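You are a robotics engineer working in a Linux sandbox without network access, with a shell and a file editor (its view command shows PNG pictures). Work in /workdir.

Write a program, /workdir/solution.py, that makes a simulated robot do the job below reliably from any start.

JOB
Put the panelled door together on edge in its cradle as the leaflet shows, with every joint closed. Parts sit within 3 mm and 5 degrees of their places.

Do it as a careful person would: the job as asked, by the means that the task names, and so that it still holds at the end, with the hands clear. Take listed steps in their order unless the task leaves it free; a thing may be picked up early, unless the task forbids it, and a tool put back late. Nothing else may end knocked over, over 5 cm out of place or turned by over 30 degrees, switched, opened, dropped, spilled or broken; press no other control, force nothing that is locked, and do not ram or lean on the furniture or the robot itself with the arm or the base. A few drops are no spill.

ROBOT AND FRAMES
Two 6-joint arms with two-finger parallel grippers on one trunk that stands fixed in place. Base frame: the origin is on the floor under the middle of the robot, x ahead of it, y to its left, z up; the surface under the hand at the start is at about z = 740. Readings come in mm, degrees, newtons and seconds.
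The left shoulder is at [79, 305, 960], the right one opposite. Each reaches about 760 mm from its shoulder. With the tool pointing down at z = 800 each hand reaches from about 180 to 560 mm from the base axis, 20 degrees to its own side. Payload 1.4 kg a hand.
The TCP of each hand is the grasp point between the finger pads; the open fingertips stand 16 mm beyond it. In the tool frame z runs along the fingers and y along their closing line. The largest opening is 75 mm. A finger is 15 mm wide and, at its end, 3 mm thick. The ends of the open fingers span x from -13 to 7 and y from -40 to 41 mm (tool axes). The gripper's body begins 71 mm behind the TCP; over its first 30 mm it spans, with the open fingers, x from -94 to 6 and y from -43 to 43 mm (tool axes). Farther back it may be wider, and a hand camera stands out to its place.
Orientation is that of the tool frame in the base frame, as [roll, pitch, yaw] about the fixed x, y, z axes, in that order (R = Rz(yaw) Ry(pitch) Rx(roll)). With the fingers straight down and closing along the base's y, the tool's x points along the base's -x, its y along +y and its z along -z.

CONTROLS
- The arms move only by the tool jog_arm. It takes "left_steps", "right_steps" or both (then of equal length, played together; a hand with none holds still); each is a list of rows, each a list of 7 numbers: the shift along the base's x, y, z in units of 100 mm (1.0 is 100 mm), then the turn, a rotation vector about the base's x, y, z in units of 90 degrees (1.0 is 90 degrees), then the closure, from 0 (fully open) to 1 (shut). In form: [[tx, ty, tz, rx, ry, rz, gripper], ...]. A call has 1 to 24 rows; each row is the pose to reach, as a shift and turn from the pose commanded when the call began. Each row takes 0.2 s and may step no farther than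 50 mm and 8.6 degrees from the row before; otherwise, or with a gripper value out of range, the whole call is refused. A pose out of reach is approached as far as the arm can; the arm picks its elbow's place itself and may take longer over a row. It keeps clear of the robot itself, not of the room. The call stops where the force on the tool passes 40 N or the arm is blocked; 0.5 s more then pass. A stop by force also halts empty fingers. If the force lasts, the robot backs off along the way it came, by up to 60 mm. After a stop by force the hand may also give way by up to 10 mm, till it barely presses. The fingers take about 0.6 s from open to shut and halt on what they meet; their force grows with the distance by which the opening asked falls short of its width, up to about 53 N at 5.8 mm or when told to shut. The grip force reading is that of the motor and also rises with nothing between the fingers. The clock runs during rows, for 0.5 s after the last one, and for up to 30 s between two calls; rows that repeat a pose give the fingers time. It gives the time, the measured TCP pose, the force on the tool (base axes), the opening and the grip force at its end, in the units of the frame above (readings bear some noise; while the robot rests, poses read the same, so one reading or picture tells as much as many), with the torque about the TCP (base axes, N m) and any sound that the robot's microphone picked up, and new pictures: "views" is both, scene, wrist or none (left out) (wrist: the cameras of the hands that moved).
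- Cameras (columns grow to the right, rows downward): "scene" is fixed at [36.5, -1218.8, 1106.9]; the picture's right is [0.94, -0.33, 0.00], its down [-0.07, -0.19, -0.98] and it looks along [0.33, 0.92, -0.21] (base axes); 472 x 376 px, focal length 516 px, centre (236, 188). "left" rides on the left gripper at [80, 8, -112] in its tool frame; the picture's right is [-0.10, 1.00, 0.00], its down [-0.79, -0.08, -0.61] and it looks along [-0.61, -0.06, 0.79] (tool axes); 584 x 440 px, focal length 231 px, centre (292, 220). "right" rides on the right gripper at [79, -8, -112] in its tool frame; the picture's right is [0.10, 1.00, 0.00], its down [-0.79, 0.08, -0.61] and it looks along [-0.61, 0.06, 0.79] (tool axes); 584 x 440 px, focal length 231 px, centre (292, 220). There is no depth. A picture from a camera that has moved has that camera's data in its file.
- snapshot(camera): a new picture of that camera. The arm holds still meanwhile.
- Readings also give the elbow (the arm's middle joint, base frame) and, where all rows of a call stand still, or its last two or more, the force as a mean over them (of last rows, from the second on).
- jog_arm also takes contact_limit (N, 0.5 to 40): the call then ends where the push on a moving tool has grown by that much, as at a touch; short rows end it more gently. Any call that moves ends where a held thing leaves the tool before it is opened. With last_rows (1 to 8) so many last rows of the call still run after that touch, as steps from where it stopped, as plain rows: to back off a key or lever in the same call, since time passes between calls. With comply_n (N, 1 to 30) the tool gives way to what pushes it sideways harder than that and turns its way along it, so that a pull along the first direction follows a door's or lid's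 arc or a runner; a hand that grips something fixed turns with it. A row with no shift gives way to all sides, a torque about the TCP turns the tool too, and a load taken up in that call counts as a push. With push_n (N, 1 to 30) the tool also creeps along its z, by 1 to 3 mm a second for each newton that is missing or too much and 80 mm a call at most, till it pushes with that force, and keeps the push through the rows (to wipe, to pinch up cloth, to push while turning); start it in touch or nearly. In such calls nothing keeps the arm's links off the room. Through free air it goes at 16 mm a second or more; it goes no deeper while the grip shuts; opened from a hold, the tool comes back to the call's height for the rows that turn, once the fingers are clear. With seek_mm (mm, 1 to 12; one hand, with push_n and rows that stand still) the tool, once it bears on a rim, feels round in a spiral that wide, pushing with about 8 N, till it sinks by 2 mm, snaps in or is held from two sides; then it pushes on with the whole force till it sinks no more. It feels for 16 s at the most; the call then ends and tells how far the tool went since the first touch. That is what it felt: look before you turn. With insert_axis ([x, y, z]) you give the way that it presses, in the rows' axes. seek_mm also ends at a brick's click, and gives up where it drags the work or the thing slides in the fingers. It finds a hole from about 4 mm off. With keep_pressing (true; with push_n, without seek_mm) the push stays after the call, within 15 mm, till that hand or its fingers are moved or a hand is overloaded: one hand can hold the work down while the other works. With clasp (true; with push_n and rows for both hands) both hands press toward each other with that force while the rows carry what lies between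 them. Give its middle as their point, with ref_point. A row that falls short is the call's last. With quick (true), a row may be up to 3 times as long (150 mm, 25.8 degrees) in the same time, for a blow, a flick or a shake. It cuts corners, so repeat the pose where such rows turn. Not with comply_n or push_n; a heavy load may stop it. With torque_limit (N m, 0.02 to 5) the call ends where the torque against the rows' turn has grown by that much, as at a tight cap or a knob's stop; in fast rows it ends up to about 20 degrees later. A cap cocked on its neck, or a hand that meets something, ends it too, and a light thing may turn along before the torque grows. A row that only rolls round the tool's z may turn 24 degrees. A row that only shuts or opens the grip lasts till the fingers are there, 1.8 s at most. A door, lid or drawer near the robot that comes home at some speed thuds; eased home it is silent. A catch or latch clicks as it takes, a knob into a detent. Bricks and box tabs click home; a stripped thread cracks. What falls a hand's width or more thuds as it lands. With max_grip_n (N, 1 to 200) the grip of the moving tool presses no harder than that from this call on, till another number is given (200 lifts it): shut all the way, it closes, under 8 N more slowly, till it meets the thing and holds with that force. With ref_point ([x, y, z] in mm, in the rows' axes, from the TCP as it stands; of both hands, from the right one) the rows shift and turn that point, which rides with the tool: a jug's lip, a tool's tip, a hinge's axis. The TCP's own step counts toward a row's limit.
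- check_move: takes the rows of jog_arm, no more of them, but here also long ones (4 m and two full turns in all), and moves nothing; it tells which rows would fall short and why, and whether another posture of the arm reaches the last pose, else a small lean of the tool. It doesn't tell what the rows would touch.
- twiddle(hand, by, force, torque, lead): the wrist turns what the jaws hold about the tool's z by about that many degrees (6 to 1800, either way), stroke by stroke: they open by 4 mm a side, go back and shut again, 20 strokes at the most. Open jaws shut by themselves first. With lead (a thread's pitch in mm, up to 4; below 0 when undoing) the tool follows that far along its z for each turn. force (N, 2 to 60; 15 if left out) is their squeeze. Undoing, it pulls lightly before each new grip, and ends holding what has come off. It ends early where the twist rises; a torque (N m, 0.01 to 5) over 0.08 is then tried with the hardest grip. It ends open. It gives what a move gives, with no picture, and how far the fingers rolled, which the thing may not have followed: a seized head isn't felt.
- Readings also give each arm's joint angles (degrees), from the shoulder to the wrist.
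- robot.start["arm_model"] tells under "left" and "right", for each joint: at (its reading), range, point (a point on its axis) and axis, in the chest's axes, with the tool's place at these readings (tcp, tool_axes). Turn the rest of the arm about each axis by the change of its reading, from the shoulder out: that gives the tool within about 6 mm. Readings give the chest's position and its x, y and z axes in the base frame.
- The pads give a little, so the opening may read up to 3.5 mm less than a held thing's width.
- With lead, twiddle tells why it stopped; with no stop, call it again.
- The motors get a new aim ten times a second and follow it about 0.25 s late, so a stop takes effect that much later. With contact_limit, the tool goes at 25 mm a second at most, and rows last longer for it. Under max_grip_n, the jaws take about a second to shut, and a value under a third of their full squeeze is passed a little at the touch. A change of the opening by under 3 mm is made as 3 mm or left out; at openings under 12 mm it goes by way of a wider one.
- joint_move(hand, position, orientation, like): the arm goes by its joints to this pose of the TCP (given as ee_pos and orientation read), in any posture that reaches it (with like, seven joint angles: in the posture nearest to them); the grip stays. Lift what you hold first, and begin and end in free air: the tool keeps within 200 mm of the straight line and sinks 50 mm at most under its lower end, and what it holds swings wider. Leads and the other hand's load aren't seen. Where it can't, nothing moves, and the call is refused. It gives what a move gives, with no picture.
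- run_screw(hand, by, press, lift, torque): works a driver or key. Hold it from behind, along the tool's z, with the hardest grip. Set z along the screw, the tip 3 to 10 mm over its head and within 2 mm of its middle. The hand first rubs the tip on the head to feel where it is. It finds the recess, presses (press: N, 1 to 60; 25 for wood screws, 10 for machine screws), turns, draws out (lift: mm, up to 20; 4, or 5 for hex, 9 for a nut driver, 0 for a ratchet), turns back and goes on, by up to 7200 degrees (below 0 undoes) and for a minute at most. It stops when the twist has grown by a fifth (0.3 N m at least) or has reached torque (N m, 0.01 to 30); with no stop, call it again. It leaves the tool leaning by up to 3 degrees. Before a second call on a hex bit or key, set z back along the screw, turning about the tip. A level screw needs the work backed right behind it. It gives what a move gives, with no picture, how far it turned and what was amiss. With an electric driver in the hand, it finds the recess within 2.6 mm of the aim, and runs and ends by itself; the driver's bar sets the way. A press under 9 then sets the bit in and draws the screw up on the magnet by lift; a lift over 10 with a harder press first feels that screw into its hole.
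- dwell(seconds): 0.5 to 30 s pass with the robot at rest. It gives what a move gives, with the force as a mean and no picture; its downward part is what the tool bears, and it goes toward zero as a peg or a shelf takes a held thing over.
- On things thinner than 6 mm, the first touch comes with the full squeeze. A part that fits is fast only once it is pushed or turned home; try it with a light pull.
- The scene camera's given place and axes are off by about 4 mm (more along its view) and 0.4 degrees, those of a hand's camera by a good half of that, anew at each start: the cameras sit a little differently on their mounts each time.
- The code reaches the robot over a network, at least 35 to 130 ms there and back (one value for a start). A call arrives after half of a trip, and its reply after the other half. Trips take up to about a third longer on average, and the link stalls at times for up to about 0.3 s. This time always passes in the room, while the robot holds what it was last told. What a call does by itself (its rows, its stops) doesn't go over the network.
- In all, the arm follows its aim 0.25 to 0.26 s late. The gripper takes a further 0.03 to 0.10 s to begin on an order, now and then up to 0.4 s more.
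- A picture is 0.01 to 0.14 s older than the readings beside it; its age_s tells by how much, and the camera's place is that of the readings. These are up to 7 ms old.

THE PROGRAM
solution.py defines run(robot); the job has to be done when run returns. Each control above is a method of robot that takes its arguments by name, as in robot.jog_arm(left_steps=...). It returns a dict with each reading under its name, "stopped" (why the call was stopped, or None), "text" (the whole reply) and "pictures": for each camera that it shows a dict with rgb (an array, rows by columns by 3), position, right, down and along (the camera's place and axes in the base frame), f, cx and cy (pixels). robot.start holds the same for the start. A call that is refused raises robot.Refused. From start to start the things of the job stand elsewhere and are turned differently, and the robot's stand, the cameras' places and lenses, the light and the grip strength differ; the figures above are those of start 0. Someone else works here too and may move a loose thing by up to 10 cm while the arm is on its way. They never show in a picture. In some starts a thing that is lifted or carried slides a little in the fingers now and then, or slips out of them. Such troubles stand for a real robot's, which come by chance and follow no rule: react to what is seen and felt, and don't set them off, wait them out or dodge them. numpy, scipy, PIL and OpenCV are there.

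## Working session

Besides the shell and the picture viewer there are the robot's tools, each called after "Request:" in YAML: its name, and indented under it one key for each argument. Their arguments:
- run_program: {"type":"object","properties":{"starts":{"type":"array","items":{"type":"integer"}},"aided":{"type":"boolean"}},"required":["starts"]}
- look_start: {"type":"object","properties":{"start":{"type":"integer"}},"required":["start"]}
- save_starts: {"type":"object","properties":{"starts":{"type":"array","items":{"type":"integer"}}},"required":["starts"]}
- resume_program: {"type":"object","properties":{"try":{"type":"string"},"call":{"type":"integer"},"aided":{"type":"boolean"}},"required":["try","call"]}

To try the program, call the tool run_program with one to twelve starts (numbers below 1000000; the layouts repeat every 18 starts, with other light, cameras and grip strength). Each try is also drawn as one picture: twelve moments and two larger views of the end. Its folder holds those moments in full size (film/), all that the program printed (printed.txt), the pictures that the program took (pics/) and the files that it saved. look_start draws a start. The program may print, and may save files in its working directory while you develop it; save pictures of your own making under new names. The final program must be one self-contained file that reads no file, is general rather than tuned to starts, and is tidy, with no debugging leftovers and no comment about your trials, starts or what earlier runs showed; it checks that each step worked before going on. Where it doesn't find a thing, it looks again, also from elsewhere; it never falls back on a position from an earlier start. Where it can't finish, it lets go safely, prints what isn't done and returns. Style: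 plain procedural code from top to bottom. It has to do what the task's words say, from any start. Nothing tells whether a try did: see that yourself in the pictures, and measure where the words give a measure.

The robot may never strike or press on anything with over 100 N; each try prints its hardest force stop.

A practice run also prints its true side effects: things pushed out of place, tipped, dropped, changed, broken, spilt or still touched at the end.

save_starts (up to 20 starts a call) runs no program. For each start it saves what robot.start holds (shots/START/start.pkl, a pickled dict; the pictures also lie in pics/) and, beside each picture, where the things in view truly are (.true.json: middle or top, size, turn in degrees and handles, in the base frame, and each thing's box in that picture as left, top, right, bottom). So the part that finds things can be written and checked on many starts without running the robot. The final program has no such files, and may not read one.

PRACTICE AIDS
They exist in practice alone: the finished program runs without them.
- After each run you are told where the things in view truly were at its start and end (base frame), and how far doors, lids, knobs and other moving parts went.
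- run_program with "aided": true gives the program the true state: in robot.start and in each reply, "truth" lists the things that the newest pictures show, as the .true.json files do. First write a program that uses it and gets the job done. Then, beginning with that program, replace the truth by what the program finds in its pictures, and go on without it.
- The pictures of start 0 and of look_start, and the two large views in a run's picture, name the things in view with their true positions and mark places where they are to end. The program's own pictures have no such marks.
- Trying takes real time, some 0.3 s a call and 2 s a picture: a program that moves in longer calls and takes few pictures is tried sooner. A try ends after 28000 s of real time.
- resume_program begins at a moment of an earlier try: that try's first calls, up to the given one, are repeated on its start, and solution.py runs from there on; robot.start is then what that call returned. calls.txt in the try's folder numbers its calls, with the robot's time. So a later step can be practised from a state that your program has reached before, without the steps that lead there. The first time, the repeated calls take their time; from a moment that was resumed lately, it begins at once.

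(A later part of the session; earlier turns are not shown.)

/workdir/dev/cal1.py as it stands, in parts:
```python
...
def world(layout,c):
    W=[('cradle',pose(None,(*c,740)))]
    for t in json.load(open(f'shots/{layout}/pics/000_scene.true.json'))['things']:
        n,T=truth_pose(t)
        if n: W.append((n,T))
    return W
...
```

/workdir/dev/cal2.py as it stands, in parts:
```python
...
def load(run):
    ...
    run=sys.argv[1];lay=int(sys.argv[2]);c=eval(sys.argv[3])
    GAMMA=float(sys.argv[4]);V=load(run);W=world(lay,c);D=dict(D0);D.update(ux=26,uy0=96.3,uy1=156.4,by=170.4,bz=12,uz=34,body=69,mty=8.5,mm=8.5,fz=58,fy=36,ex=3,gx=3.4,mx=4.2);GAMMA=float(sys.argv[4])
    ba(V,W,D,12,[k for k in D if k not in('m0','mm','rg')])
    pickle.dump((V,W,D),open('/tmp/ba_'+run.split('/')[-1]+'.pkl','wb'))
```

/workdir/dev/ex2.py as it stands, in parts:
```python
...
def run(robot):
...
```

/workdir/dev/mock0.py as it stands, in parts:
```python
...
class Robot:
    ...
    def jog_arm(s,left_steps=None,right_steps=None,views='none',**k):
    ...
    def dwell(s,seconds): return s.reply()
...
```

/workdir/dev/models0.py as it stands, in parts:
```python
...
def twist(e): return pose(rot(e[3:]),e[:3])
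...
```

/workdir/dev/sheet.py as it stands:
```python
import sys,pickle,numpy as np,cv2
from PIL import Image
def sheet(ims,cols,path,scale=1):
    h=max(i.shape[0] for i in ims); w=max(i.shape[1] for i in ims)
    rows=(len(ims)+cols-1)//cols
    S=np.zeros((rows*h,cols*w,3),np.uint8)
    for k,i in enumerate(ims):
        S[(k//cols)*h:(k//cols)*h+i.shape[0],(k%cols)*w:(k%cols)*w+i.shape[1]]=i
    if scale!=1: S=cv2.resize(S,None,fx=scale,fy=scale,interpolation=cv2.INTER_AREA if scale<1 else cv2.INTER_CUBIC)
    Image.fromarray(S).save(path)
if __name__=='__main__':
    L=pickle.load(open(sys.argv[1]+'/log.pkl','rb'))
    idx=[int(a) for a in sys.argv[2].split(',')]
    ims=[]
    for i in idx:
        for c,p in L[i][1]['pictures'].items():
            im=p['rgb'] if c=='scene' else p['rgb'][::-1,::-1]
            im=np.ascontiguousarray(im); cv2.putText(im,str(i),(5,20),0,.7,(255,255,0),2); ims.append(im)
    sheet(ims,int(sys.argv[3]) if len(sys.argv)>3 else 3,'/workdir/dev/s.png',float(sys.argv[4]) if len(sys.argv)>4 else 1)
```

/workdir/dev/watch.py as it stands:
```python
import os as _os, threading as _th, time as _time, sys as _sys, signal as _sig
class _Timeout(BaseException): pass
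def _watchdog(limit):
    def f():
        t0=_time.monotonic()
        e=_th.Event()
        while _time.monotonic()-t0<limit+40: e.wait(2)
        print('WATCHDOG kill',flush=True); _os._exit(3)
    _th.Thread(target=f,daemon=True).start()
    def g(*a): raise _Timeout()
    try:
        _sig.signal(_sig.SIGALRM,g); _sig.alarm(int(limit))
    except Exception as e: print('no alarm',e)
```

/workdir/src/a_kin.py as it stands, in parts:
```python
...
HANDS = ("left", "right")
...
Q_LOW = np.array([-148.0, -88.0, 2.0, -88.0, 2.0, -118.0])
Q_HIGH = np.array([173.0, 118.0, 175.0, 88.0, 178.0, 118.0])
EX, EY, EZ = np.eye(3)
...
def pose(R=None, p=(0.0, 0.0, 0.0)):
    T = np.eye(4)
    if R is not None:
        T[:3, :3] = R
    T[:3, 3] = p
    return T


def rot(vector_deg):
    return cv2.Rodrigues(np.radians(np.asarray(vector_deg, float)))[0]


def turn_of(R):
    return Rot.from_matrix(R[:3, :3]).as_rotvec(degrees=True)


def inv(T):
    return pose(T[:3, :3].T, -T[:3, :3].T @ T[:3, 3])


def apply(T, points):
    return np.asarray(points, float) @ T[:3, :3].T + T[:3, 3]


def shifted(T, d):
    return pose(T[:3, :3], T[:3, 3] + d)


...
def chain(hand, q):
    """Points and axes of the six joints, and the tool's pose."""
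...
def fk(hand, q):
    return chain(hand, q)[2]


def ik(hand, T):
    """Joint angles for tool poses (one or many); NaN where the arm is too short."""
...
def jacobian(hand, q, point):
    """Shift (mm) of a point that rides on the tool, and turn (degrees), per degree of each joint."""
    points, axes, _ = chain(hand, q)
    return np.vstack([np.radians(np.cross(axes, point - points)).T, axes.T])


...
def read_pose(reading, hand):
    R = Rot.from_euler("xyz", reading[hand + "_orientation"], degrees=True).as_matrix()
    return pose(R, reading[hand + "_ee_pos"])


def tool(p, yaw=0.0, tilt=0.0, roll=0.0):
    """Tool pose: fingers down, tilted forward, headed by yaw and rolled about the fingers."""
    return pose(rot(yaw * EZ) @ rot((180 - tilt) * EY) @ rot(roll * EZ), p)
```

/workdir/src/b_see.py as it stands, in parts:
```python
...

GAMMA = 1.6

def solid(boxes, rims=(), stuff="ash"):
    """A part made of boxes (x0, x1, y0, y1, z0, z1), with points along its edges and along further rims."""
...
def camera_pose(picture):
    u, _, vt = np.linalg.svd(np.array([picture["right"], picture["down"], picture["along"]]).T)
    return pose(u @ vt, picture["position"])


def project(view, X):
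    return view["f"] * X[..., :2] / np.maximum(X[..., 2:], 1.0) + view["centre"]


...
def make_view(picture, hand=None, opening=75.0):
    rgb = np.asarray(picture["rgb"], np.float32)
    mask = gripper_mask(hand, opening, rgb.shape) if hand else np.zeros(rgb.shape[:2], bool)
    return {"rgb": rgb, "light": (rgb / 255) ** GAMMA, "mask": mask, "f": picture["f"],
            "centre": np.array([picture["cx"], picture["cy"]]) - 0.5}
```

```bash
cd /workdir; sed -i 's/^GAMMA = 1.6/GAMMA = 2.2/' src/b_see.py
python3 - <<'E'
s=open('dev/cal2.py').read()
s=s.replace("D.update(ux=26,uy0=96.3,uy1=156.4,by=170.4,bz=12,uz=34,body=69,mty=8.5,mm=8.5,fz=58,fy=36,ex=3,gx=3.4,mx=4.2)","D.update(ux=26,uy0=96,uy1=156,by=170,bz=12,uz=34,body=69,mty=8.5,mm=8.5,fz=58,fy=36,ex=3,gx=3.3,mx=4.2)").replace("[k for k in D if k not in('m0','mm','rg')]","['bz','uz','px','py','m1','mty','fx','fy','fz']")
open('dev/cal2.py','w').write(s)
E
(timeout 500 python3 dev/cal2.py runs/005_start13 13 370,-30 2.2 & timeout 500 python3 dev/cal2.py runs/005_start31 13 370,-30 2.2; wait)
cat > dev/cal3.py <<'E'
exec(open('dev/cal1.py').read().split("if __name__")[0])
from scipy.optimize import least_squares
def grav(h,q):
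    P,A,T=chain(h,q)
    ms=[(1.47,(P[1]+P[2])/2,1),(.98,(P[2]+P[3])/2,2),(.47,(P[3]+P[4])/2,3),(.4,P[4],4),(.8,apply(T,(-35,0,-90)),5)]
    return np.array([sum(np.cross(c-P[j],(0,0,-9.81*m))@A[j]/1000 for m,c,k in ms if k>=j) for j in range(6)])
for run in('005_start13','005_start31'):
    V,W,D=pickle.load(open(f'/tmp/ba_{run}.pkl','rb'))
    for h in HANDS:
        U=[a for a in V if a['h']==h and 'q' in a and a['q'].mean()>.55 and np.sqrt(np.diag(np.linalg.inv(a['H'])))[:3].max()<.5]
        X=[inv(read_pose(a['r'],h))@a['C0'] for a in U];X0=pose(X[0][:3,:3],np.mean([x[:3,3] for x in X],0))
        for a in U:
            a['qm']=ik(h,a['C0']@inv(X0));a['g']=grav(h,a['qm']);a['fr']=np.clip((a['r']['qc']-a['qm'])/np.array([.25,1.15,.9,.65,.7,.85]),-1,1)
        if run[-2:]=='13' and h=='left':
            for a in U[:14]: print(a['qm'].round(),ik(h,a['C']@inv(X0))-a['qm'],a['g'][1:],a['fr'].round(1))
        def res(x,use,raw=False):
            o=[]
            for a in U:
                q=a['qm']+x[:6]+use[0]*x[12:18]*a['g']+use[1]*x[18:24]*a['fr']+use[2]*x[24:30]*np.tanh(a['g']/.15)+use[3]*x[30:36]*(a['qm']-[0,30,90,30,90,0])/100
                E=inv(twist(use[4]*x[36:42]*[1,1,1,.2,.2,.2])@fk(h,q)@X0@twist(x[6:12]))@a['C'];o.append(np.r_[E[:3,3],turn_of(E)])
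            o=np.array(o)
            return o if raw else np.r_[(o/[.5,.5,.5,.12,.12,.12]).ravel(),x[:6]/3,x[6:9]/2,x[9:12]/.3,x[12:]/2]
        for use in([0,0,0,0,0],[1,0,0,0,0],[1,1,0,0,0],[1,0,1,0,0],[1,0,0,1,0],[1,0,0,0,1],[1,1,1,1,1]):
            s=least_squares(res,np.zeros(42),args=(use,),loss='soft_l1');o=res(s.x,use,True)
            print(run[-2:],h,len(U),use,'rms',o.std(0),*([s.x[:6],s.x[6:12],s.x[12:18]] if use in([1,0,0,0,0],) else s.x.reshape(-1,6)[2:] if sum(use)==5 else []))
E
timeout 500 python3 dev/cal3.py
```

```text
rms 0.20563423932792796 ext [-0.05 -0.06  0.02] cradle [370.23 -29.05 740.  ] [0.   0.   0.04] q 0.7072759784250024
bz=11.72 uz=33.82 px=10.49 py=140.73 m1=131.77 mty=8.61 fx=5.60 fy=35.94 fz=58.22
rms 0.19401418455405223 ext [-0.03 -0.06  0.13] cradle [370.27 -29.19 740.  ] [0.   0.   0.05] q 0.6683543083317312
bz=11.76 uz=33.85 px=10.50 py=140.75 m1=131.70 mty=8.51 fx=5.58 fy=35.88 fz=58.49
[-19.  -7. 115.  63.  89.  -8.] [ 0.79 -1.34  1.34 -1.53  1.6   1.38] [ 4.48  5.52  0.19 -0.    0.  ] [-1.  -0.9  0.9 -0.9 -1.  -1. ]
[ 28.   5. 104.  54.  98.  26.] [ 0.95 -0.47  0.57 -1.29  2.08  1.38] [ 6.52  5.74  0.41 -0.05 -0.  ] [ 0.7  0.8 -1.  -0.9  1.   0.7]
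[ 46.  42.  66.  61.  85. -14.] [ 1.06  0.02  0.27 -1.35  2.41  1.74] [11.47  5.56  0.23  0.03 -0.  ] [ 1.   0.5 -0.2  0.1 -0.5 -0.6]
[41. 56. 45. 79. 90. 25.] [ 0.99 -0.06  0.56 -1.69  2.16  1.21] [12.53  5.29 -0.05  0.03  0.  ] [-1.   0.7 -0.6  0.6 -0.7  0.9]
[ 31.   4. 110.  44.  69. -46.] [ 1.97 -0.67  0.54 -1.17  2.69  2.27] [6.42 5.8  0.55 0.15 0.  ] [-1.  -1.   0.7 -1.  -1.  -0.8]
[ 31.  21.  93.  54.  69. -39.] [ 1.68 -0.67  0.86 -1.74  2.3   1.95] [ 8.72  5.54  0.27  0.16 -0.01] [-1.   1.  -1.   1.   1.   0.9]
[ 29.  21.  93.  55.  60. -83.] [ 1.75 -1.09  1.35 -1.79  2.4   2.22] [8.68 5.59 0.32 0.23 0.01] [-1.  -1.   0.7  0.3 -1.  -1. ]
[ 46.   0. 142.  -6.  86. -21.] [ 1.92  0.   -0.11 -0.87  2.77  1.52] [5.35 5.28 1.1  0.01 0.01] [-1.   0.7  0.9 -1.   0.9  0.9]
[45. 42. 73. 54. 86. -8.] [ 1.31 -0.04  0.27 -1.33  2.27  1.46] [11.38  5.47  0.24  0.03 -0.  ] [-1.   0.7 -0.3  0.3  0.2  0.6]
[ 38.  15. 110.  31.  70. -47.] [ 1.72 -0.45  0.59 -1.35  2.6   1.98] [7.85 5.6  0.61 0.14 0.01] [-0.6 -1.   1.  -1.  -0.9 -0.6]
[53. 37. 58. 73. 96. 29.] [ 0.87  0.23  0.02 -1.21  2.22  1.27] [10.86  5.58  0.29 -0.02 -0.  ] [ 0.4  1.  -1.   1.   0.8  0.7]
[ 50.   4. 123.  23. 101.  24.] [ 1.02  0.33 -0.2  -0.96  2.36  1.2 ] [ 6.29  5.64  0.74 -0.08 -0.  ] [ 1. -1.  1. -1.  1.  1.]
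[47. 32. 85. 45. 96. 34.] [ 0.76  0.22 -0.13 -1.04  2.19  1.14] [10.26  5.64  0.44 -0.02 -0.01] [ 1.   0.7  1.  -1.   1.   1. ]
[ 41.  44.  69.  67.  92. 101.] [ 0.35 -0.65  1.39 -1.78  2.1   0.93] [11.35  5.28  0.01  0.04 -0.  ] [ 1.   0.8  1.  -1.   1.   1. ]
13 left 23 [0, 0, 0, 0, 0] rms [0.71 1.56 1.26 0.16 0.14 0.22]
13 left 23 [1, 0, 0, 0, 0] rms [0.74 1.24 1.   0.13 0.14 0.22] [ 1.   -1.49  0.56 -1.07  2.07  1.31] [-1.23  0.13  4.15 -0.17  0.11  0.15] [-0.    0.08  0.03  0.57  0.36  1.25]
13 left 23 [1, 1, 0, 0, 0] rms [0.76 1.17 0.86 0.12 0.12 0.19]
13 left 23 [1, 0, 1, 0, 0] rms [0.74 1.24 1.   0.12 0.15 0.22]
13 left 23 [1, 0, 0, 1, 0] rms [0.7  1.15 0.89 0.13 0.18 0.18]
13 left 23 [1, 0, 0, 0, 1] rms [0.61 0.67 0.57 0.1  0.11 0.12]
13 left 23 [1, 1, 1, 1, 1] rms [0.36 0.44 0.36 0.07 0.05 0.05] [-0.   -0.01  0.04  0.1  -0.85 -0.  ] [-0.2  -0.04 -0.01 -0.03 -0.08 -0.11] [ 0.    0.04 -0.03  0.08  0.4  -0.  ] [ 0.28  0.49 -0.19 -0.42 -0.01 -0.09] [ 2.45 -0.31 -2.32  0.46 -2.9  -2.86]
13 right 27 [0, 0, 0, 0, 0] rms [1.67 1.18 0.97 0.23 0.29 0.3 ]
13 right 27 [1, 0, 0, 0, 0] rms [1.6  1.11 0.91 0.24 0.29 0.3 ] [-0.01  1.12 -1.54  1.42  1.14 -1.38] [ 1.69 -2.89 -0.13  0.13  0.39  0.1 ] [ 0.   -0.02  0.11  0.36 -0.58  0.41]
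13 right 27 [1, 1, 0, 0, 0] rms [1.45 1.21 0.79 0.24 0.28 0.31]
13 right 27 [1, 0, 1, 0, 0] rms [1.59 1.08 0.96 0.25 0.29 0.29]
13 right 27 [1, 0, 0, 1, 0] rms [1.16 1.14 0.76 0.2  0.15 0.48]
13 right 27 [1, 0, 0, 0, 1] rms [0.54 0.43 0.5  0.08 0.12 0.11]
13 right 27 [1, 1, 1, 1, 1] rms [0.36 0.27 0.33 0.04 0.06 0.05] [-0.    0.    0.08 -0.02 -0.16  0.04] [-0.16 -0.06 -0.01 -0.01 -0.11 -0.1 ] [-0.    0.38 -0.02  0.19  0.05  0.23] [ 0.    0.48  0.21 -0.13 -0.47  0.06] [26.29 -2.15 -1.48 -0.79 -7.3   3.06]
31 left 22 [0, 0, 0, 0, 0] rms [0.73 1.49 1.33 0.24 0.14 0.23]
31 left 22 [1, 0, 0, 0, 0] rms [0.74 1.24 0.97 0.13 0.14 0.23] [ 0.83 -1.63  0.62 -0.91  2.11  0.96] [ 0.47 -2.15  1.01 -0.05  0.02 -0.03] [-0.    0.1  -0.01  0.63  0.47  0.72]
31 left 22 [1, 1, 0, 0, 0] rms [0.68 1.07 0.79 0.13 0.12 0.18]
31 left 22 [1, 0, 1, 0, 0] rms [0.73 1.25 0.98 0.12 0.14 0.23]
31 left 22 [1, 0, 0, 1, 0] rms [0.7  1.11 0.81 0.14 0.19 0.18]
31 left 22 [1, 0, 0, 0, 1] rms [0.62 0.73 0.6  0.11 0.12 0.12]
31 left 22 [1, 1, 1, 1, 1] rms [0.33 0.46 0.38 0.07 0.06 0.05] [-0.    0.12 -0.06  0.33 -1.12  0.03] [-0.2  -0.06 -0.02 -0.01 -0.1  -0.12] [ 0.   -0.4   0.09 -0.1   0.36  0.16] [ 0.13 -1.04 -0.14 -0.36 -0.17  0.01] [ 3.11  1.44 -3.35  0.72 -2.59 -2.17]
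31 right 27 [0, 0, 0, 0, 0] rms [1.83 1.33 0.95 0.22 0.28 0.3 ]
31 right 27 [1, 0, 0, 0, 0] rms [1.77 1.26 0.91 0.21 0.28 0.3 ] [ 0.05  1.18 -1.49  1.52  1.09 -1.46] [ 2.14 -1.83 -0.01  0.01  0.13 -0.01] [ 0.   -0.02  0.06  0.37 -0.55  0.29]
31 right 27 [1, 1, 0, 0, 0] rms [1.61 1.35 0.77 0.23 0.27 0.31]
31 right 27 [1, 0, 1, 0, 0] rms [1.76 1.24 0.95 0.23 0.28 0.3 ]
31 right 27 [1, 0, 0, 1, 0] rms [1.19 1.31 0.8  0.17 0.14 0.49]
31 right 27 [1, 0, 0, 0, 1] rms [0.46 0.43 0.54 0.09 0.12 0.12]
31 right 27 [1, 1, 1, 1, 1] rms [0.25 0.33 0.34 0.06 0.04 0.05] [-0.   -0.03  0.    0.12 -0.02  0.03] [-0.18 -0.02  0.01 -0.   -0.1  -0.12] [0.   0.41 0.17 0.25 0.03 0.18] [ 0.1   0.6  -0.15 -0.11 -0.55  0.03] [25.57 -1.08 -1.88 -0.76 -7.07  3.8 ]
```

```bash
cd /workdir; cat > dev/cal4.py <<'E'
exec(open('dev/cal3.py').read().split("for run in")[0])
def cols(h,a,X0):
    q=a['qm'];P,A,T=chain(h,q);c=a['C0'][:3,3];J=jacobian(h,q,c)
    tw=lambda p,ax:np.r_[np.radians(np.cross(ax,c-p)),ax]
    tr=lambda ax:np.r_[ax,0,0,0]
    B={}
    B['off']=(J,2.)
    B['cam']=(np.array([tr(x) for x in a['C0'][:3,:3].T]+[tw(c,x) for x in a['C0'][:3,:3].T]).T,np.array([2,2,3,.25,.25,.25]))
    B['grav']=((J*a['g'])[:,1:5],np.array([.1,.1,.5,.5]))
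    B['play']=(J*a['fr'],.2)
    B['gsign']=((J*np.tanh(a['g']/.1))[:,3:5],.2)
    B['bt']=(np.array([tr(x) for x in np.eye(3)]).T,2.)
    B['br']=(np.array([tw(P[0]-60*EZ,x) for x in np.eye(3)[:2]]).T,1.5)
    B['gain']=(J*(q-[0,30,90,30,90,0])/100,.5)
    B['len']=(np.array([tr((P[k+1]-P[k])/np.linalg.norm(P[k+1]-P[k])) for k in range(4)]+[tr(A[1])]).T,1.5)
    L=[]
    for k in(1,2,3,4,5):
        u=np.cross(A[k],P[k]-P[k-1] if k<5 else A[4]);u/=np.linalg.norm(u);L+=[tw(P[k],u),tw(P[k],np.cross(A[k],u))]
    B['axis']=(np.array(L).T,.5)
    B['sin']=(np.c_[J*np.sin(np.radians(q)),J*np.cos(np.radians(q))],.5)
    return B
data=[]
for run in('005_start13','005_start31'):
    V,W,D=pickle.load(open(f'/tmp/ba_{run}.pkl','rb'))
    for h in HANDS:
        U=[a for a in V if a['h']==h and 'q' in a and a['q'].mean()>.55 and np.sqrt(np.diag(np.linalg.inv(a['H'])))[:3].max()<.5]
        X=[inv(read_pose(a['r'],h))@a['C0'] for a in U];X0=pose(X[0][:3,:3],np.mean([x[:3,3] for x in X],0))
        for a in U:
            a['qm']=ik(h,a['C0']@inv(X0));a['g']=grav(h,a['qm']);a['fr']=np.clip((a['r']['qc']-a['qm'])/np.array([.25,1.15,.9,.65,.7,.85]),-1,1)
            a['B']=cols(h,a,X0)
            a['y']=np.r_[a['C'][:3,3]-a['C0'][:3,3],turn_of(a['C']@inv(a['C0']))]
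        data.append((run[-2:]+h,U))
def fit(use,show=False):
    ev=[];rm=[]
    for name,U in data:
        S=np.concatenate([np.ones(U[0]['B'][k][0].shape[1])*U[0]['B'][k][1] for k in use])
        w=np.tile(1/np.array([.3,.3,.3,.06,.06,.06]),len(U))
        A=np.vstack([np.hstack([a['B'][k][0] for k in use]) for a in U])*S*w[:,None];y=np.concatenate([a['y'] for a in U])*w
        H=A.T@A+np.eye(len(S));x=np.linalg.solve(H,A.T@y);r=y-A@x
        ev.append(r@r+x@x+np.linalg.slogdet(H)[1]);rm.append((r/w).reshape(-1,6).std(0))
        if show:
            i=0;print(name)
            for k in use:
                n=U[0]['B'][k][0].shape[1];print('   ',k,(x*S)[i:i+n]);i+=n
    print(use,np.round(ev),np.mean(rm,0))
b=['off','cam','play','grav']
fit(b)
for k in('bt','br','gain','len','axis','sin','gsign'): fit(b+[k])
b+=['br']
for k in('bt','gain','len','axis','sin','gsign'): fit(b+[k])
fit(b+['bt','gsign'],True)
E
timeout 500 python3 dev/cal4.py
```

```text
['off', 'cam', 'play', 'grav'] [1208. 2970. 1068. 3128.] [0.85 1.23 0.96 0.27 0.17 0.12]
['off', 'cam', 'play', 'grav', 'bt'] [ 680. 2353.  707. 2231.] [0.61 0.6  0.9  0.24 0.17 0.12]
['off', 'cam', 'play', 'grav', 'br'] [ 649. 1530.  530. 1813.] [0.69 1.13 0.56 0.14 0.08 0.07]
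['off', 'cam', 'play', 'grav', 'gain'] [1019. 2746.  928. 2932.] [0.71 1.05 0.95 0.27 0.16 0.13]
['off', 'cam', 'play', 'grav', 'len'] [1029. 2441. 1003. 2512.] [0.62 1.06 0.93 0.25 0.16 0.12]
['off', 'cam', 'play', 'grav', 'axis'] [1102. 1590.  960. 1690.] [0.72 0.77 0.92 0.2  0.15 0.07]
['off', 'cam', 'play', 'grav', 'sin'] [1007. 2669.  913. 2850.] [0.69 1.   0.92 0.26 0.16 0.12]
['off', 'cam', 'play', 'grav', 'gsign'] [1193. 2946. 1071. 3095.] [0.83 1.23 0.99 0.26 0.17 0.12]
['off', 'cam', 'play', 'grav', 'br', 'bt'] [403. 368. 392. 369.] [0.38 0.36 0.36 0.07 0.06 0.06]
['off', 'cam', 'play', 'grav', 'br', 'gain'] [ 556. 1329.  479. 1622.] [0.58 0.99 0.59 0.12 0.07 0.1 ]
['off', 'cam', 'play', 'grav', 'br', 'len'] [ 539. 1131.  479. 1376.] [0.64 0.96 0.37 0.12 0.08 0.07]
['off', 'cam', 'play', 'grav', 'br', 'axis'] [ 558.  914.  491. 1082.] [0.57 0.77 0.47 0.1  0.09 0.07]
['off', 'cam', 'play', 'grav', 'br', 'sin'] [ 550. 1315.  477. 1588.] [0.55 0.94 0.57 0.12 0.08 0.1 ]
['off', 'cam', 'play', 'grav', 'br', 'gsign'] [ 641. 1515.  528. 1791.] [0.68 1.13 0.56 0.13 0.09 0.07]
13left
    off [ 0.36 -0.18  0.05 -0.76  1.66  0.93]
    cam [-0.37  0.99  3.31 -0.18 -0.03 -0.02]
    play [-0.18 -0.04 -0.02 -0.02 -0.09 -0.16]
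    grav [ 0.04 -0.02  0.37  0.01]
    br [ 0.   -0.68]
    bt [-3.71 -1.96 -2.01]
    gsign [0.06 0.2 ]
13right
    off [ 0.03  0.95  0.48  0.87  0.11 -1.2 ]
    cam [ 0.84 -2.6  -0.8   0.17  0.32  0.19]
    play [-0.17 -0.05  0.   -0.01 -0.11 -0.08]
    grav [ 0.03 -0.01  0.3   0.19]
    br [-0.18 -1.51]
    bt [6.75 0.82 0.35]
    gsign [0.13 0.06]
31left
    off [ 0.28 -0.49  0.2  -0.5   1.67  0.73]
    cam [ 0.97 -1.61  0.73  0.   -0.11 -0.14]
    play [-0.19 -0.05 -0.01 -0.01 -0.1  -0.15]
    grav [ 0.05 -0.05  0.41 -0.34]
    br [ 0.19 -0.59]
    bt [-2.77 -0.83 -1.7 ]
    gsign [-0.05  0.2 ]
31right
    off [ 0.12  0.85  0.6   0.86  0.13 -1.21]
    cam [ 0.87 -0.95 -1.44  0.03  0.12  0.03]
    play [-0.18 -0.04  0.   -0.   -0.11 -0.11]
    grav [ 0.03 -0.03  0.29  0.45]
    br [-0.14 -1.48]
    bt [ 7.36  1.74 -0.35]
    gsign [0.17 0.04]
['off', 'cam', 'play', 'grav', 'br', 'bt', 'gsign'] [385. 350. 379. 338.] [0.37 0.35 0.35 0.05 0.06 0.06]
```

```bash
cd /workdir
cat > dev/reach.py <<'E'
exec(open('dev/cal1.py').read().split("if __name__")[0])
CR=[(480,-15),(370,85),(465,75),(480,-10),(405,165),(470,155),(480,115),(515,185),(520,180),(400,-25),(470,15),(510,-40),(480,-35),(370,-29),(460,80),(410,115),(430,120),(375,100)]
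def ok(h,T,m=4):
    q=ik(h,T);return np.all((q>Q_LOW+m)&(q<Q_HIGH-m),-1)&(q[...,2]>22)
def rng_(A,m):
    A=A[m]
    if not len(A): return '-'
    g=np.split(A,np.flatnonzero(np.diff(A)>5)+1);return ','.join(f'{a[0]}..{a[-1]}' for a in g)
A=np.arange(-90,95,5)
if __name__=='__main__':
  for s in range(18):
    W=world(s,CR[s]);c=W[0][1];o=[]
    def feas(Ts,z):
        r=[]
        for h in HANDS:
            for yaw in(90,-90):
                G=np.array([tool((0,0,z),yaw,a) for a in A])
                m=np.all([ok(h,T@G) for T in Ts],0)
                if m.any(): r.append(f"{h[0]}{'+' if yaw>0 else '-'}{rng_(A,m)}")
        return ' '.join(r)
    print(s,CR[s])
    for n,T in W:
        if n=='panel': print('   pick',feas([T,shifted(T,30*EZ)],50),end=' |')
    for y in(-60,60): print(' bay',y,feas([c@pose(None,(0,y,117+d)) for d in(0,155)],50),end=' |')
    print()
E
python3 dev/reach.py; python3 - <<'E'
import pickle,sys,cv2,numpy as np
sys.path.insert(0,'dev')
from sheet import sheet
from PIL import Image
import glob
a=pickle.load(open('shots/3/start.pkl','rb'))['pictures']['scene']['rgb'];b=pickle.load(open('shots/14/start.pkl','rb'))['pictures']['scene']['rgb']
f=sorted(glob.glob('runs/005_start13/film/*.png'))
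g=lambda im:(255*(im/255.)**.6).astype('u1')
sheet([cv2.resize(g(a[:190,140:350]),None,fx=2.5,fy=2.5,interpolation=cv2.INTER_CUBIC),cv2.resize(g(b[:190,:210]),None,fx=2.5,fy=2.5,interpolation=cv2.INTER_CUBIC),cv2.resize(np.array(Image.open(f[3]).convert('RGB')),(600,475))],3,'dev/s.png')
print(Image.open(f[3]).size)
E
```

```text
0 (480, -15)
   pick r+-70..-5 r-10..90 |   pick r+-70..-10 r-30..90 | bay -60 l-60..90 r+50..90 r--70..-40 | bay 60 l+-60..-35 l-50..90 r+55..90 |
1 (370, 85)
   pick l+50..90 r+-30..70 r--75..30 |   pick l+55..90 r+-15..70 r--75..25 | bay -60 l-30..90 r+30..90 | bay 60 l+-80..-25 l-35..80 r+45..90 |
2 (465, 75)
   pick r+-80..5 r-5..80 |   pick r+-80..-20 r-35..80 | bay -60 l-45..90 r+50..90 | bay 60 l+-80..-45 l-55..80 r+65..90 |
3 (480, -10)
   pick r+-55..-30 r-50..90 |   pick r-75..90 | bay -60 l-60..90 r+50..90 r--70..-40 | bay 60 l+-60..-35 l-50..90 r+55..90 |
4 (405, 165)
   pick r-10..90 |   pick r-20..90 | bay -60 l+-80..-25 l-35..85 r+45..90 | bay 60 r+65..90 |
5 (470, 155)
   pick l+75..90 r+-55..-10 r-30..90 |   pick r+-60..-40 r-55..90 | bay -60 l+-75..-40 l-50..85 r+60..90 | bay 60 r+75..90 |
6 (480, 115)
   pick l+70..90 r+-70..-15 r-35..90 |   pick r+-75..-55 r-65..90 | bay -60 l+-65..-35 l-50..90 r+55..90 | bay 60 r+70..90 |
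7 (515, 185)
   pick l+65..90 |   pick l+75..90 | bay -60 l+-80..-60 l-70..80 r+75..90 | bay 60  |
8 (520, 180)
   pick r-30..90 |   pick r-50..90 | bay -60 l+-80..-60 l-70..80 r+75..90 | bay 60  |
9 (400, -25)
   pick r+-55..25 r--20..55 |   pick  | bay -60 l-45..90 r+35..90 r--70..-25 | bay 60 l-35..90 r+35..90 |
10 (470, 15)
   pick  |   pick  | bay -60 l-55..90 r+50..90 r--60..-35 | bay 60 l+-70..-35 l-50..90 r+55..90 |
11 (510, -40)
   pick  |   pick  | bay -60 l-70..90 r+65..85 r--80..-50 | bay 60 l+-50..-45 l-60..90 r+60..90 |
12 (480, -35)
   pick r+40..90 |   pick r+60..90 | bay -60 l-60..90 r+55..85 r--75..-40 | bay 60 l+-50..-35 l-50..90 r+55..90 |
13 (370, -29)
   pick l+65..90 r+-35..70 r--80..25 |   pick l+75..90 r+-25..75 r--80..30 | bay -60 l-40..90 r+30..90 r--70..-20 | bay 60 l-30..90 r+35..90 |
14 (460, 80)
   pick  |   pick  | bay -60 l-45..90 r+50..90 | bay 60 l+-80..-45 l-60..80 r+65..90 |
15 (410, 115)
   pick l+50..90 r+-70..0 r-15..90 |   pick l+70..90 r+-70..-15 r-35..90 | bay -60 l+-55..-25 l-35..90 r+40..90 | bay 60 l+-65..-40 r+60..90 |
16 (430, 120)
   pick l+50..90 |   pick l+60..90 | bay -60 l+-60..-25 l-40..90 r+45..90 | bay 60 r+60..90 |
17 (375, 100)
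   pick l+60..90 r+-80..0 r-15..80 |   pick l+75..90 | bay -60 l-30..90 r+35..90 | bay 60 l+-80..-30 l-40..75 r+50..90 |
(640, 400)
```

View /workdir/dev/s.png

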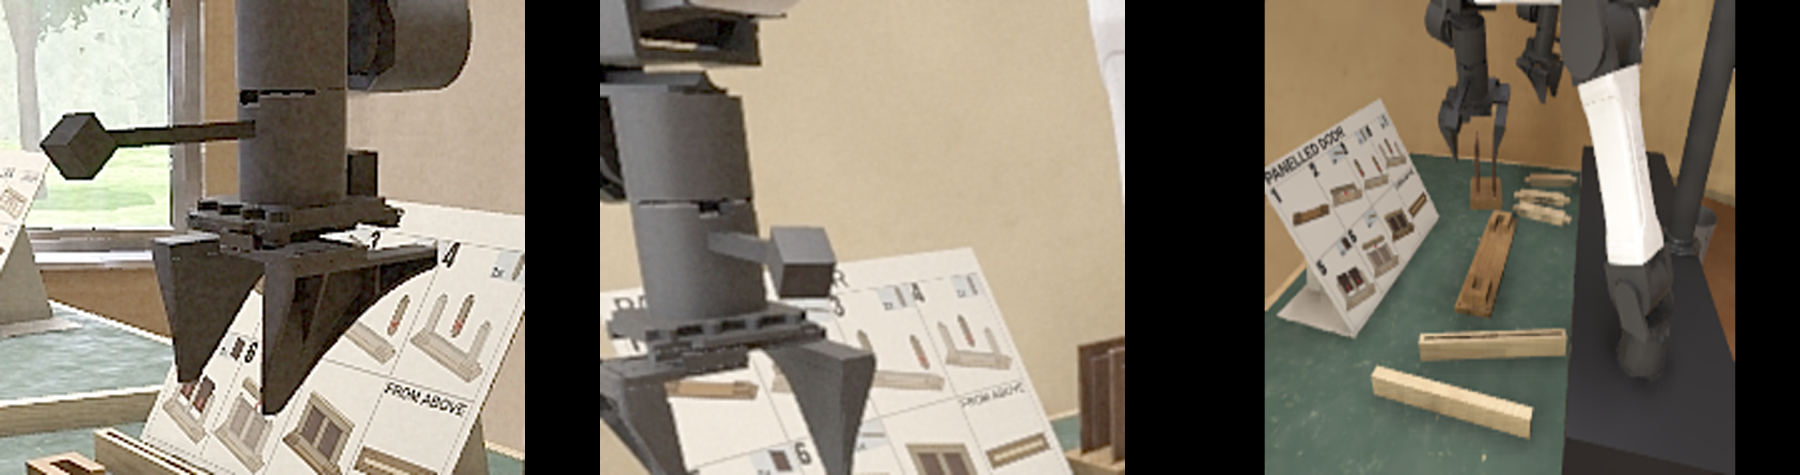

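```bash
cd /workdir
cat > dev/stand.py <<'E'
exec(open('dev/cal1.py').read().split("if __name__")[0])
ims=[]
def draw(im,v,C,box,T=np.eye(4),col=(0,255,255),s=1.2):
    for a,b,_ in solid([box])['lines']:
        P=apply(inv(C)@T,a+np.linspace(0,1,30)[:,None]*(b-a));P=P[P[:,2]>50]
        if len(P)>1: cv2.polylines(im,[np.round((project(v,P)+.5)*s).astype('i4')],False,col,1)
LEAF={13:(667,31,-94),15:(732,147,-90),17:(680,230,-96)}
for s in(1,4,8,13,15,17):
    p=pickle.load(open(f'shots/{s}/start.pkl','rb'))['pictures']['scene'];v=make_view(p);C=camera_pose(p)
    im=cv2.resize((255*(p['rgb']/255.)**.7).astype('u1'),None,fx=1.2,fy=1.2)
    draw(im,v,C,(-150,150,-420,420,840,890))
    if s in LEAF:
        T=pose(rot((LEAF[s][2]+90)*EZ),(*LEAF[s][:2],740));draw(im,v,C,(-96,96,-210,210,0,265),T,(255,0,255))
        draw(im,v,C,(-1,1,-210,210,0,305),T@pose(rot(30*EY),(-95,0,0)),(255,0,0))
    ims.append(im)
sheet(ims,3,'dev/s.png')
E
python3 dev/stand.py
```

```text
(no output)
```

View /workdir/dev/s.png

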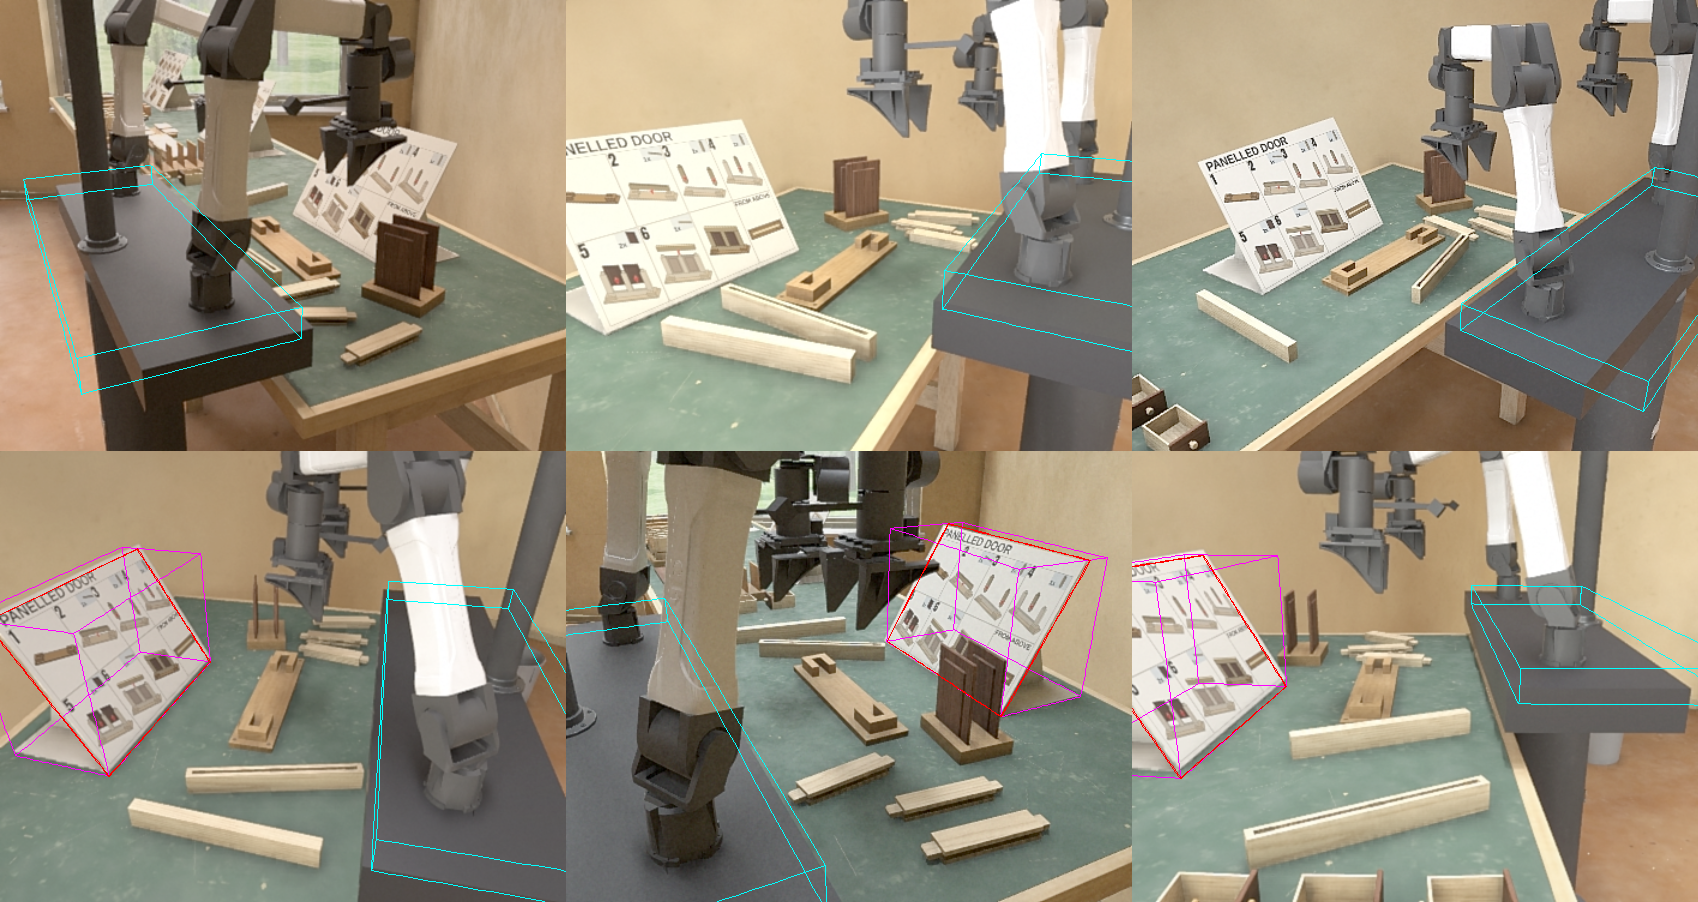

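```bash
cd /workdir
cat > dev/ex3.py <<'E'
import pickle
def run(robot):
    _watchdog(400)
    out=open('out.txt','w');np.set_printoptions(precision=2,suppress=True,linewidth=200)
    P=lambda *a:print(*a,file=out,flush=True)
    h='right';r=robot.start
    D=np.array([.25,1.1,.85,.62,.68,.8])
    def rows(Q,hold=2,**k):
        A=fk(h,Q[0]);R=[[*((B[:3,3]-A[:3,3])/100),*(turn_of(B@inv(A))/90),0] for B in [fk(h,q) for q in Q[1:]]]
        return robot.jog_arm(right_steps=R+[R[-1]]*hold,**k)
    q=lambda r:ik(h,read_pose(r,h))
    qc=q(r);q1=ik(h,tool((420,-120,900),0,40))
    r=rows([qc+(q1-qc)*s for s in np.linspace(0,1,15)]);qc=q1
    P('rest',q(r)-qc,q(robot.dwell(seconds=2))-qc,q(robot.dwell(seconds=10))-qc)
    for sgn in(1,-1):
        r=rows([qc,qc+sgn*2]);qc=qc+sgn*2;P('big',q(r)-qc)
        for st in(.03,.03,.03,.05,.05,.05,.1,.1,.1,.2,.2,.4):
            p=q(r);r=rows([qc,qc+sgn*st]);qc=qc+sgn*st;P(sgn*st,q(r)-p,q(r)-qc)
    for k in range(14):
        p=q(r);r=rows([qc,qc+D*.2]);qc=qc+D*.2;P('rev',q(r)-p,q(r)-qc)
    # decaying dither
    for k in range(4):
        qc2=qc+np.random.default_rng(k).normal(size=6)*.5
        amp=np.repeat(np.linspace(1.5,.7,10)*np.tile([1,-1],5),2)
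        r=rows([qc]+[qc2+a*D for a in amp]+[qc2],hold=1);qc=qc2;P('dither',q(r)-qc,read_pose(r,h)[:3,3]-fk(h,qc)[:3,3])
    r=robot.jog_arm(right_steps=[[0,0,0,0,0,0,0]]*5,push_n=3);P(r['text'])
    r=robot.jog_arm(right_steps=[[0,0,-.01*i,0,0,0,0] for i in range(1,11)],contact_limit=3);P(r['stopped'],r['t'])
E
cat src/a_kin.py dev/watch.py dev/ex3.py > solution.py; timeout 100 python3 dev/mock0.py 13 | tail -3
```

```text
calls 47 pics 0
```

Request:
run_program:
  starts: [2]

```text
start 2: the program ran to its end; ended at 89 s after 49 calls; force stops 0; side effects: none; picture: runs/006_start2/film.png
truly, at the start (base frame, mm): ash stile middle [341.0, 245.0, 758.0], turned -127.0 degrees; ash stile middle [406.0, 425.0, 758.0], turned 3.0 degrees; ash rail middle [366.0, -121.0, 750.0], turned -99.0 degrees; ash rail middle [354.0, -349.0, 750.0], turned -91.0 degrees; ash muntin middle [393.0, -265.0, 750.0], turned -85.0 degrees; walnut panel middle [539.0, -269.0, 823.0], turned -107.0 degrees; walnut panel middle [589.0, -284.0, 823.0], turned -107.0 degrees; panel holder middle [564.0, -277.0, 752.0], turned -107.0 degrees
truly, at the end (base frame, mm): ash stile middle [341.0, 245.0, 758.0], turned -127.0 degrees; ash stile middle [406.0, 425.0, 758.0], turned 3.0 degrees; ash rail middle [366.0, -121.0, 750.0], turned -99.0 degrees; ash rail middle [354.0, -349.0, 750.0], turned -91.0 degrees; ash muntin middle [393.0, -265.0, 750.0], turned -85.0 degrees; walnut panel middle [539.0, -269.0, 823.0], turned -107.0 degrees; walnut panel middle [589.0, -284.0, 823.0], turned -107.0 degrees; panel holder middle [564.0, -277.0, 752.0], turned -107.0 degrees; leaflet middle [751.0, 50.0, 873.0], turned -75.0 degrees
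```

```bash
cd /workdir; grep -v '^left\|^chest' runs/006_start2/out.txt
```

```text
rest [-0.37 -0.92 -0.48  0.96 -0.88 -0.35] [-0.31 -0.9  -0.38  0.65 -0.79 -0.3 ] [-0.28 -0.82 -0.23  0.6  -0.88 -0.36]
big [-0.44 -0.53 -0.77 -0.76 -0.88 -0.64]
0.03 [ 0.01 -0.01  0.03 -0.02  0.    0.01] [-0.46 -0.57 -0.77 -0.82 -0.91 -0.66]
0.03 [ 0.04  0.03  0.02 -0.02  0.06 -0.04] [-0.45 -0.57 -0.79 -0.86 -0.88 -0.73]
0.03 [-0.04 -0.05  0.3  -0.06 -0.07 -0.05] [-0.52 -0.65 -0.51 -0.95 -0.98 -0.81]
0.05 [0.04 0.04 0.09 0.13 0.02 0.12] [-0.53 -0.66 -0.48 -0.87 -1.01 -0.74]
0.05 [ 0.15  0.12 -0.03  0.31  0.29  0.17] [-0.43 -0.59 -0.56 -0.61 -0.77 -0.62]
0.05 [-0.04 -0.02  0.04  0.03 -0.12 -0.1 ] [-0.52 -0.66 -0.56 -0.63 -0.94 -0.77]
0.1 [ 0.07 -0.04  0.14 -0.17  0.08  0.04] [-0.55 -0.8  -0.53 -0.9  -0.96 -0.83]
0.1 [ 0.14  0.04 -0.15  0.29  0.3   0.26] [-0.51 -0.86 -0.78 -0.71 -0.76 -0.67]
0.1 [ 0.13  0.02  0.21 -0.02  0.15  0.09] [-0.48 -0.95 -0.67 -0.83 -0.71 -0.68]
0.2 [0.17 0.3  0.01 0.27 0.16 0.17] [-0.51 -0.85 -0.86 -0.76 -0.76 -0.72]
0.2 [0.15 0.29 0.15 0.25 0.15 0.26] [-0.56 -0.76 -0.91 -0.71 -0.81 -0.65]
0.4 [0.55 0.44 0.59 0.4  0.57 0.51] [-0.4  -0.71 -0.72 -0.71 -0.64 -0.54]
big [0.59 1.26 0.74 1.15 0.83 0.96]
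-0.03 [-0.11 -0.07  0.01 -0.21 -0.45 -0.27] [0.5  1.22 0.78 0.97 0.4  0.72]
-0.03 [-0.03  0.05 -0.09  0.07  0.03  0.07] [0.5  1.29 0.72 1.06 0.47 0.81]
-0.03 [-0.03 -0.   -0.05  0.04 -0.02 -0.03] [0.5  1.32 0.7  1.13 0.48 0.81]
-0.05 [-0.03 -0.01 -0.06  0.06 -0.02 -0.03] [0.52 1.36 0.69 1.24 0.52 0.83]
-0.05 [-0.05 -0.13  0.03 -0.44 -0.07 -0.29] [0.52 1.28 0.78 0.85 0.5  0.59]
-0.05 [ 0.02 -0.06  0.06 -0.09  0.05 -0.01] [0.58 1.28 0.89 0.81 0.6  0.63]
-0.1 [-0.13 -0.05 -0.39  0.05 -0.06 -0.15] [0.55 1.32 0.6  0.96 0.65 0.58]
-0.1 [-0.15 -0.04 -0.08  0.05 -0.34 -0.07] [0.5  1.38 0.62 1.11 0.41 0.61]
-0.1 [-0.11  0.01 -0.02 -0.14 -0.05 -0.05] [0.5  1.49 0.7  1.07 0.46 0.66]
-0.2 [-0.23 -0.08 -0.28  0.06 -0.07 -0.36] [0.47 1.61 0.62 1.33 0.59 0.5 ]
-0.2 [-0.19 -0.41 -0.1  -0.4  -0.38 -0.04] [0.48 1.4  0.72 1.14 0.42 0.66]
-0.4 [-0.36 -0.63  0.08 -0.69 -0.27 -0.6 ] [0.52 1.17 1.2  0.85 0.54 0.46]
rev [-0.03  0.03 -0.09  0.05 -0.01 -0.02] [0.44 0.98 0.95 0.77 0.39 0.28]
rev [ 0.07  0.04 -0.08  0.01  0.13  0.12] [0.46 0.8  0.7  0.66 0.39 0.24]
rev [-0.08  0.   -0.03  0.03  0.01  0.01] [0.33 0.58 0.5  0.56 0.26 0.1 ]
rev [-0.01  0.01 -0.03  0.02 -0.   -0.01] [ 0.27  0.37  0.29  0.46  0.12 -0.07]
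rev [ 0.01  0.01 -0.01  0.01  0.01  0.01] [ 0.24  0.16  0.11  0.35 -0.   -0.22]
rev [-0.01 -0.01  0.01 -0.01 -0.01 -0.01] [ 0.17 -0.07 -0.05  0.22 -0.15 -0.39]
rev [ 0.02 -0.    0.03 -0.06 -0.04 -0.07] [ 0.14 -0.3  -0.18  0.04 -0.33 -0.62]
rev [ 0.03  0.02 -0.01  0.05  0.09  0.28] [ 0.12 -0.49 -0.37 -0.04 -0.38 -0.5 ]
rev [-0.01  0.01  0.01  0.01  0.05  0.08] [ 0.06 -0.71 -0.52 -0.15 -0.47 -0.58]
rev [-0.04  0.32 -0.05  0.11  0.03  0.09] [-0.03 -0.61 -0.75 -0.17 -0.58 -0.65]
rev [ 0.03 -0.03  0.08 -0.08 -0.06  0.18] [-0.04 -0.86 -0.83 -0.37 -0.77 -0.63]
rev [0.1  0.11 0.37 0.02 0.26 0.08] [ 0.01 -0.97 -0.63 -0.48 -0.65 -0.71]
rev [-0.08  0.42  0.18 -0.1   0.05  0.1 ] [-0.12 -0.77 -0.62 -0.7  -0.73 -0.77]
rev [0.06 0.   0.22 0.04 0.25 0.13] [-0.11 -0.99 -0.57 -0.79 -0.62 -0.8 ]
dither [-0.06 -0.13  0.22  0.28 -0.12 -0.03] [-1.88 -1.29 -0.81]
dither [0.35 0.29 0.05 0.48 0.18 0.37] [-3.07  0.41 -2.58]
dither [ 0.11  0.43 -0.27  0.52 -0.01  0.12] [-1.26  0.17 -2.06]
dither [0.15 0.15 0.17 0.19 0.07 0.24] [-2.01 -0.26 -2.1 ]
t: 86.1
right_ee_pos: [404.5, -120.7, 872.3]
right_orientation: [-177.3, 38.0, 179.5]
right_force: [-1.4, 1.4, 2.3]
right_mean force: [-0.59, 0.39, 0.83]
right_torque: [-0.01, 0.05, -0.06]
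right_width: 75.1
right_finger_force: 0.1
right_joint angles: [34.1, 12.4, 0.0, 121.0, 15.3, 112.8, 29.1]
right_elbow: [123.0, -257.1, 1218.1]
right joints allow a turn about the tool's z of: [90.0, -150.0]
None 88.6
```

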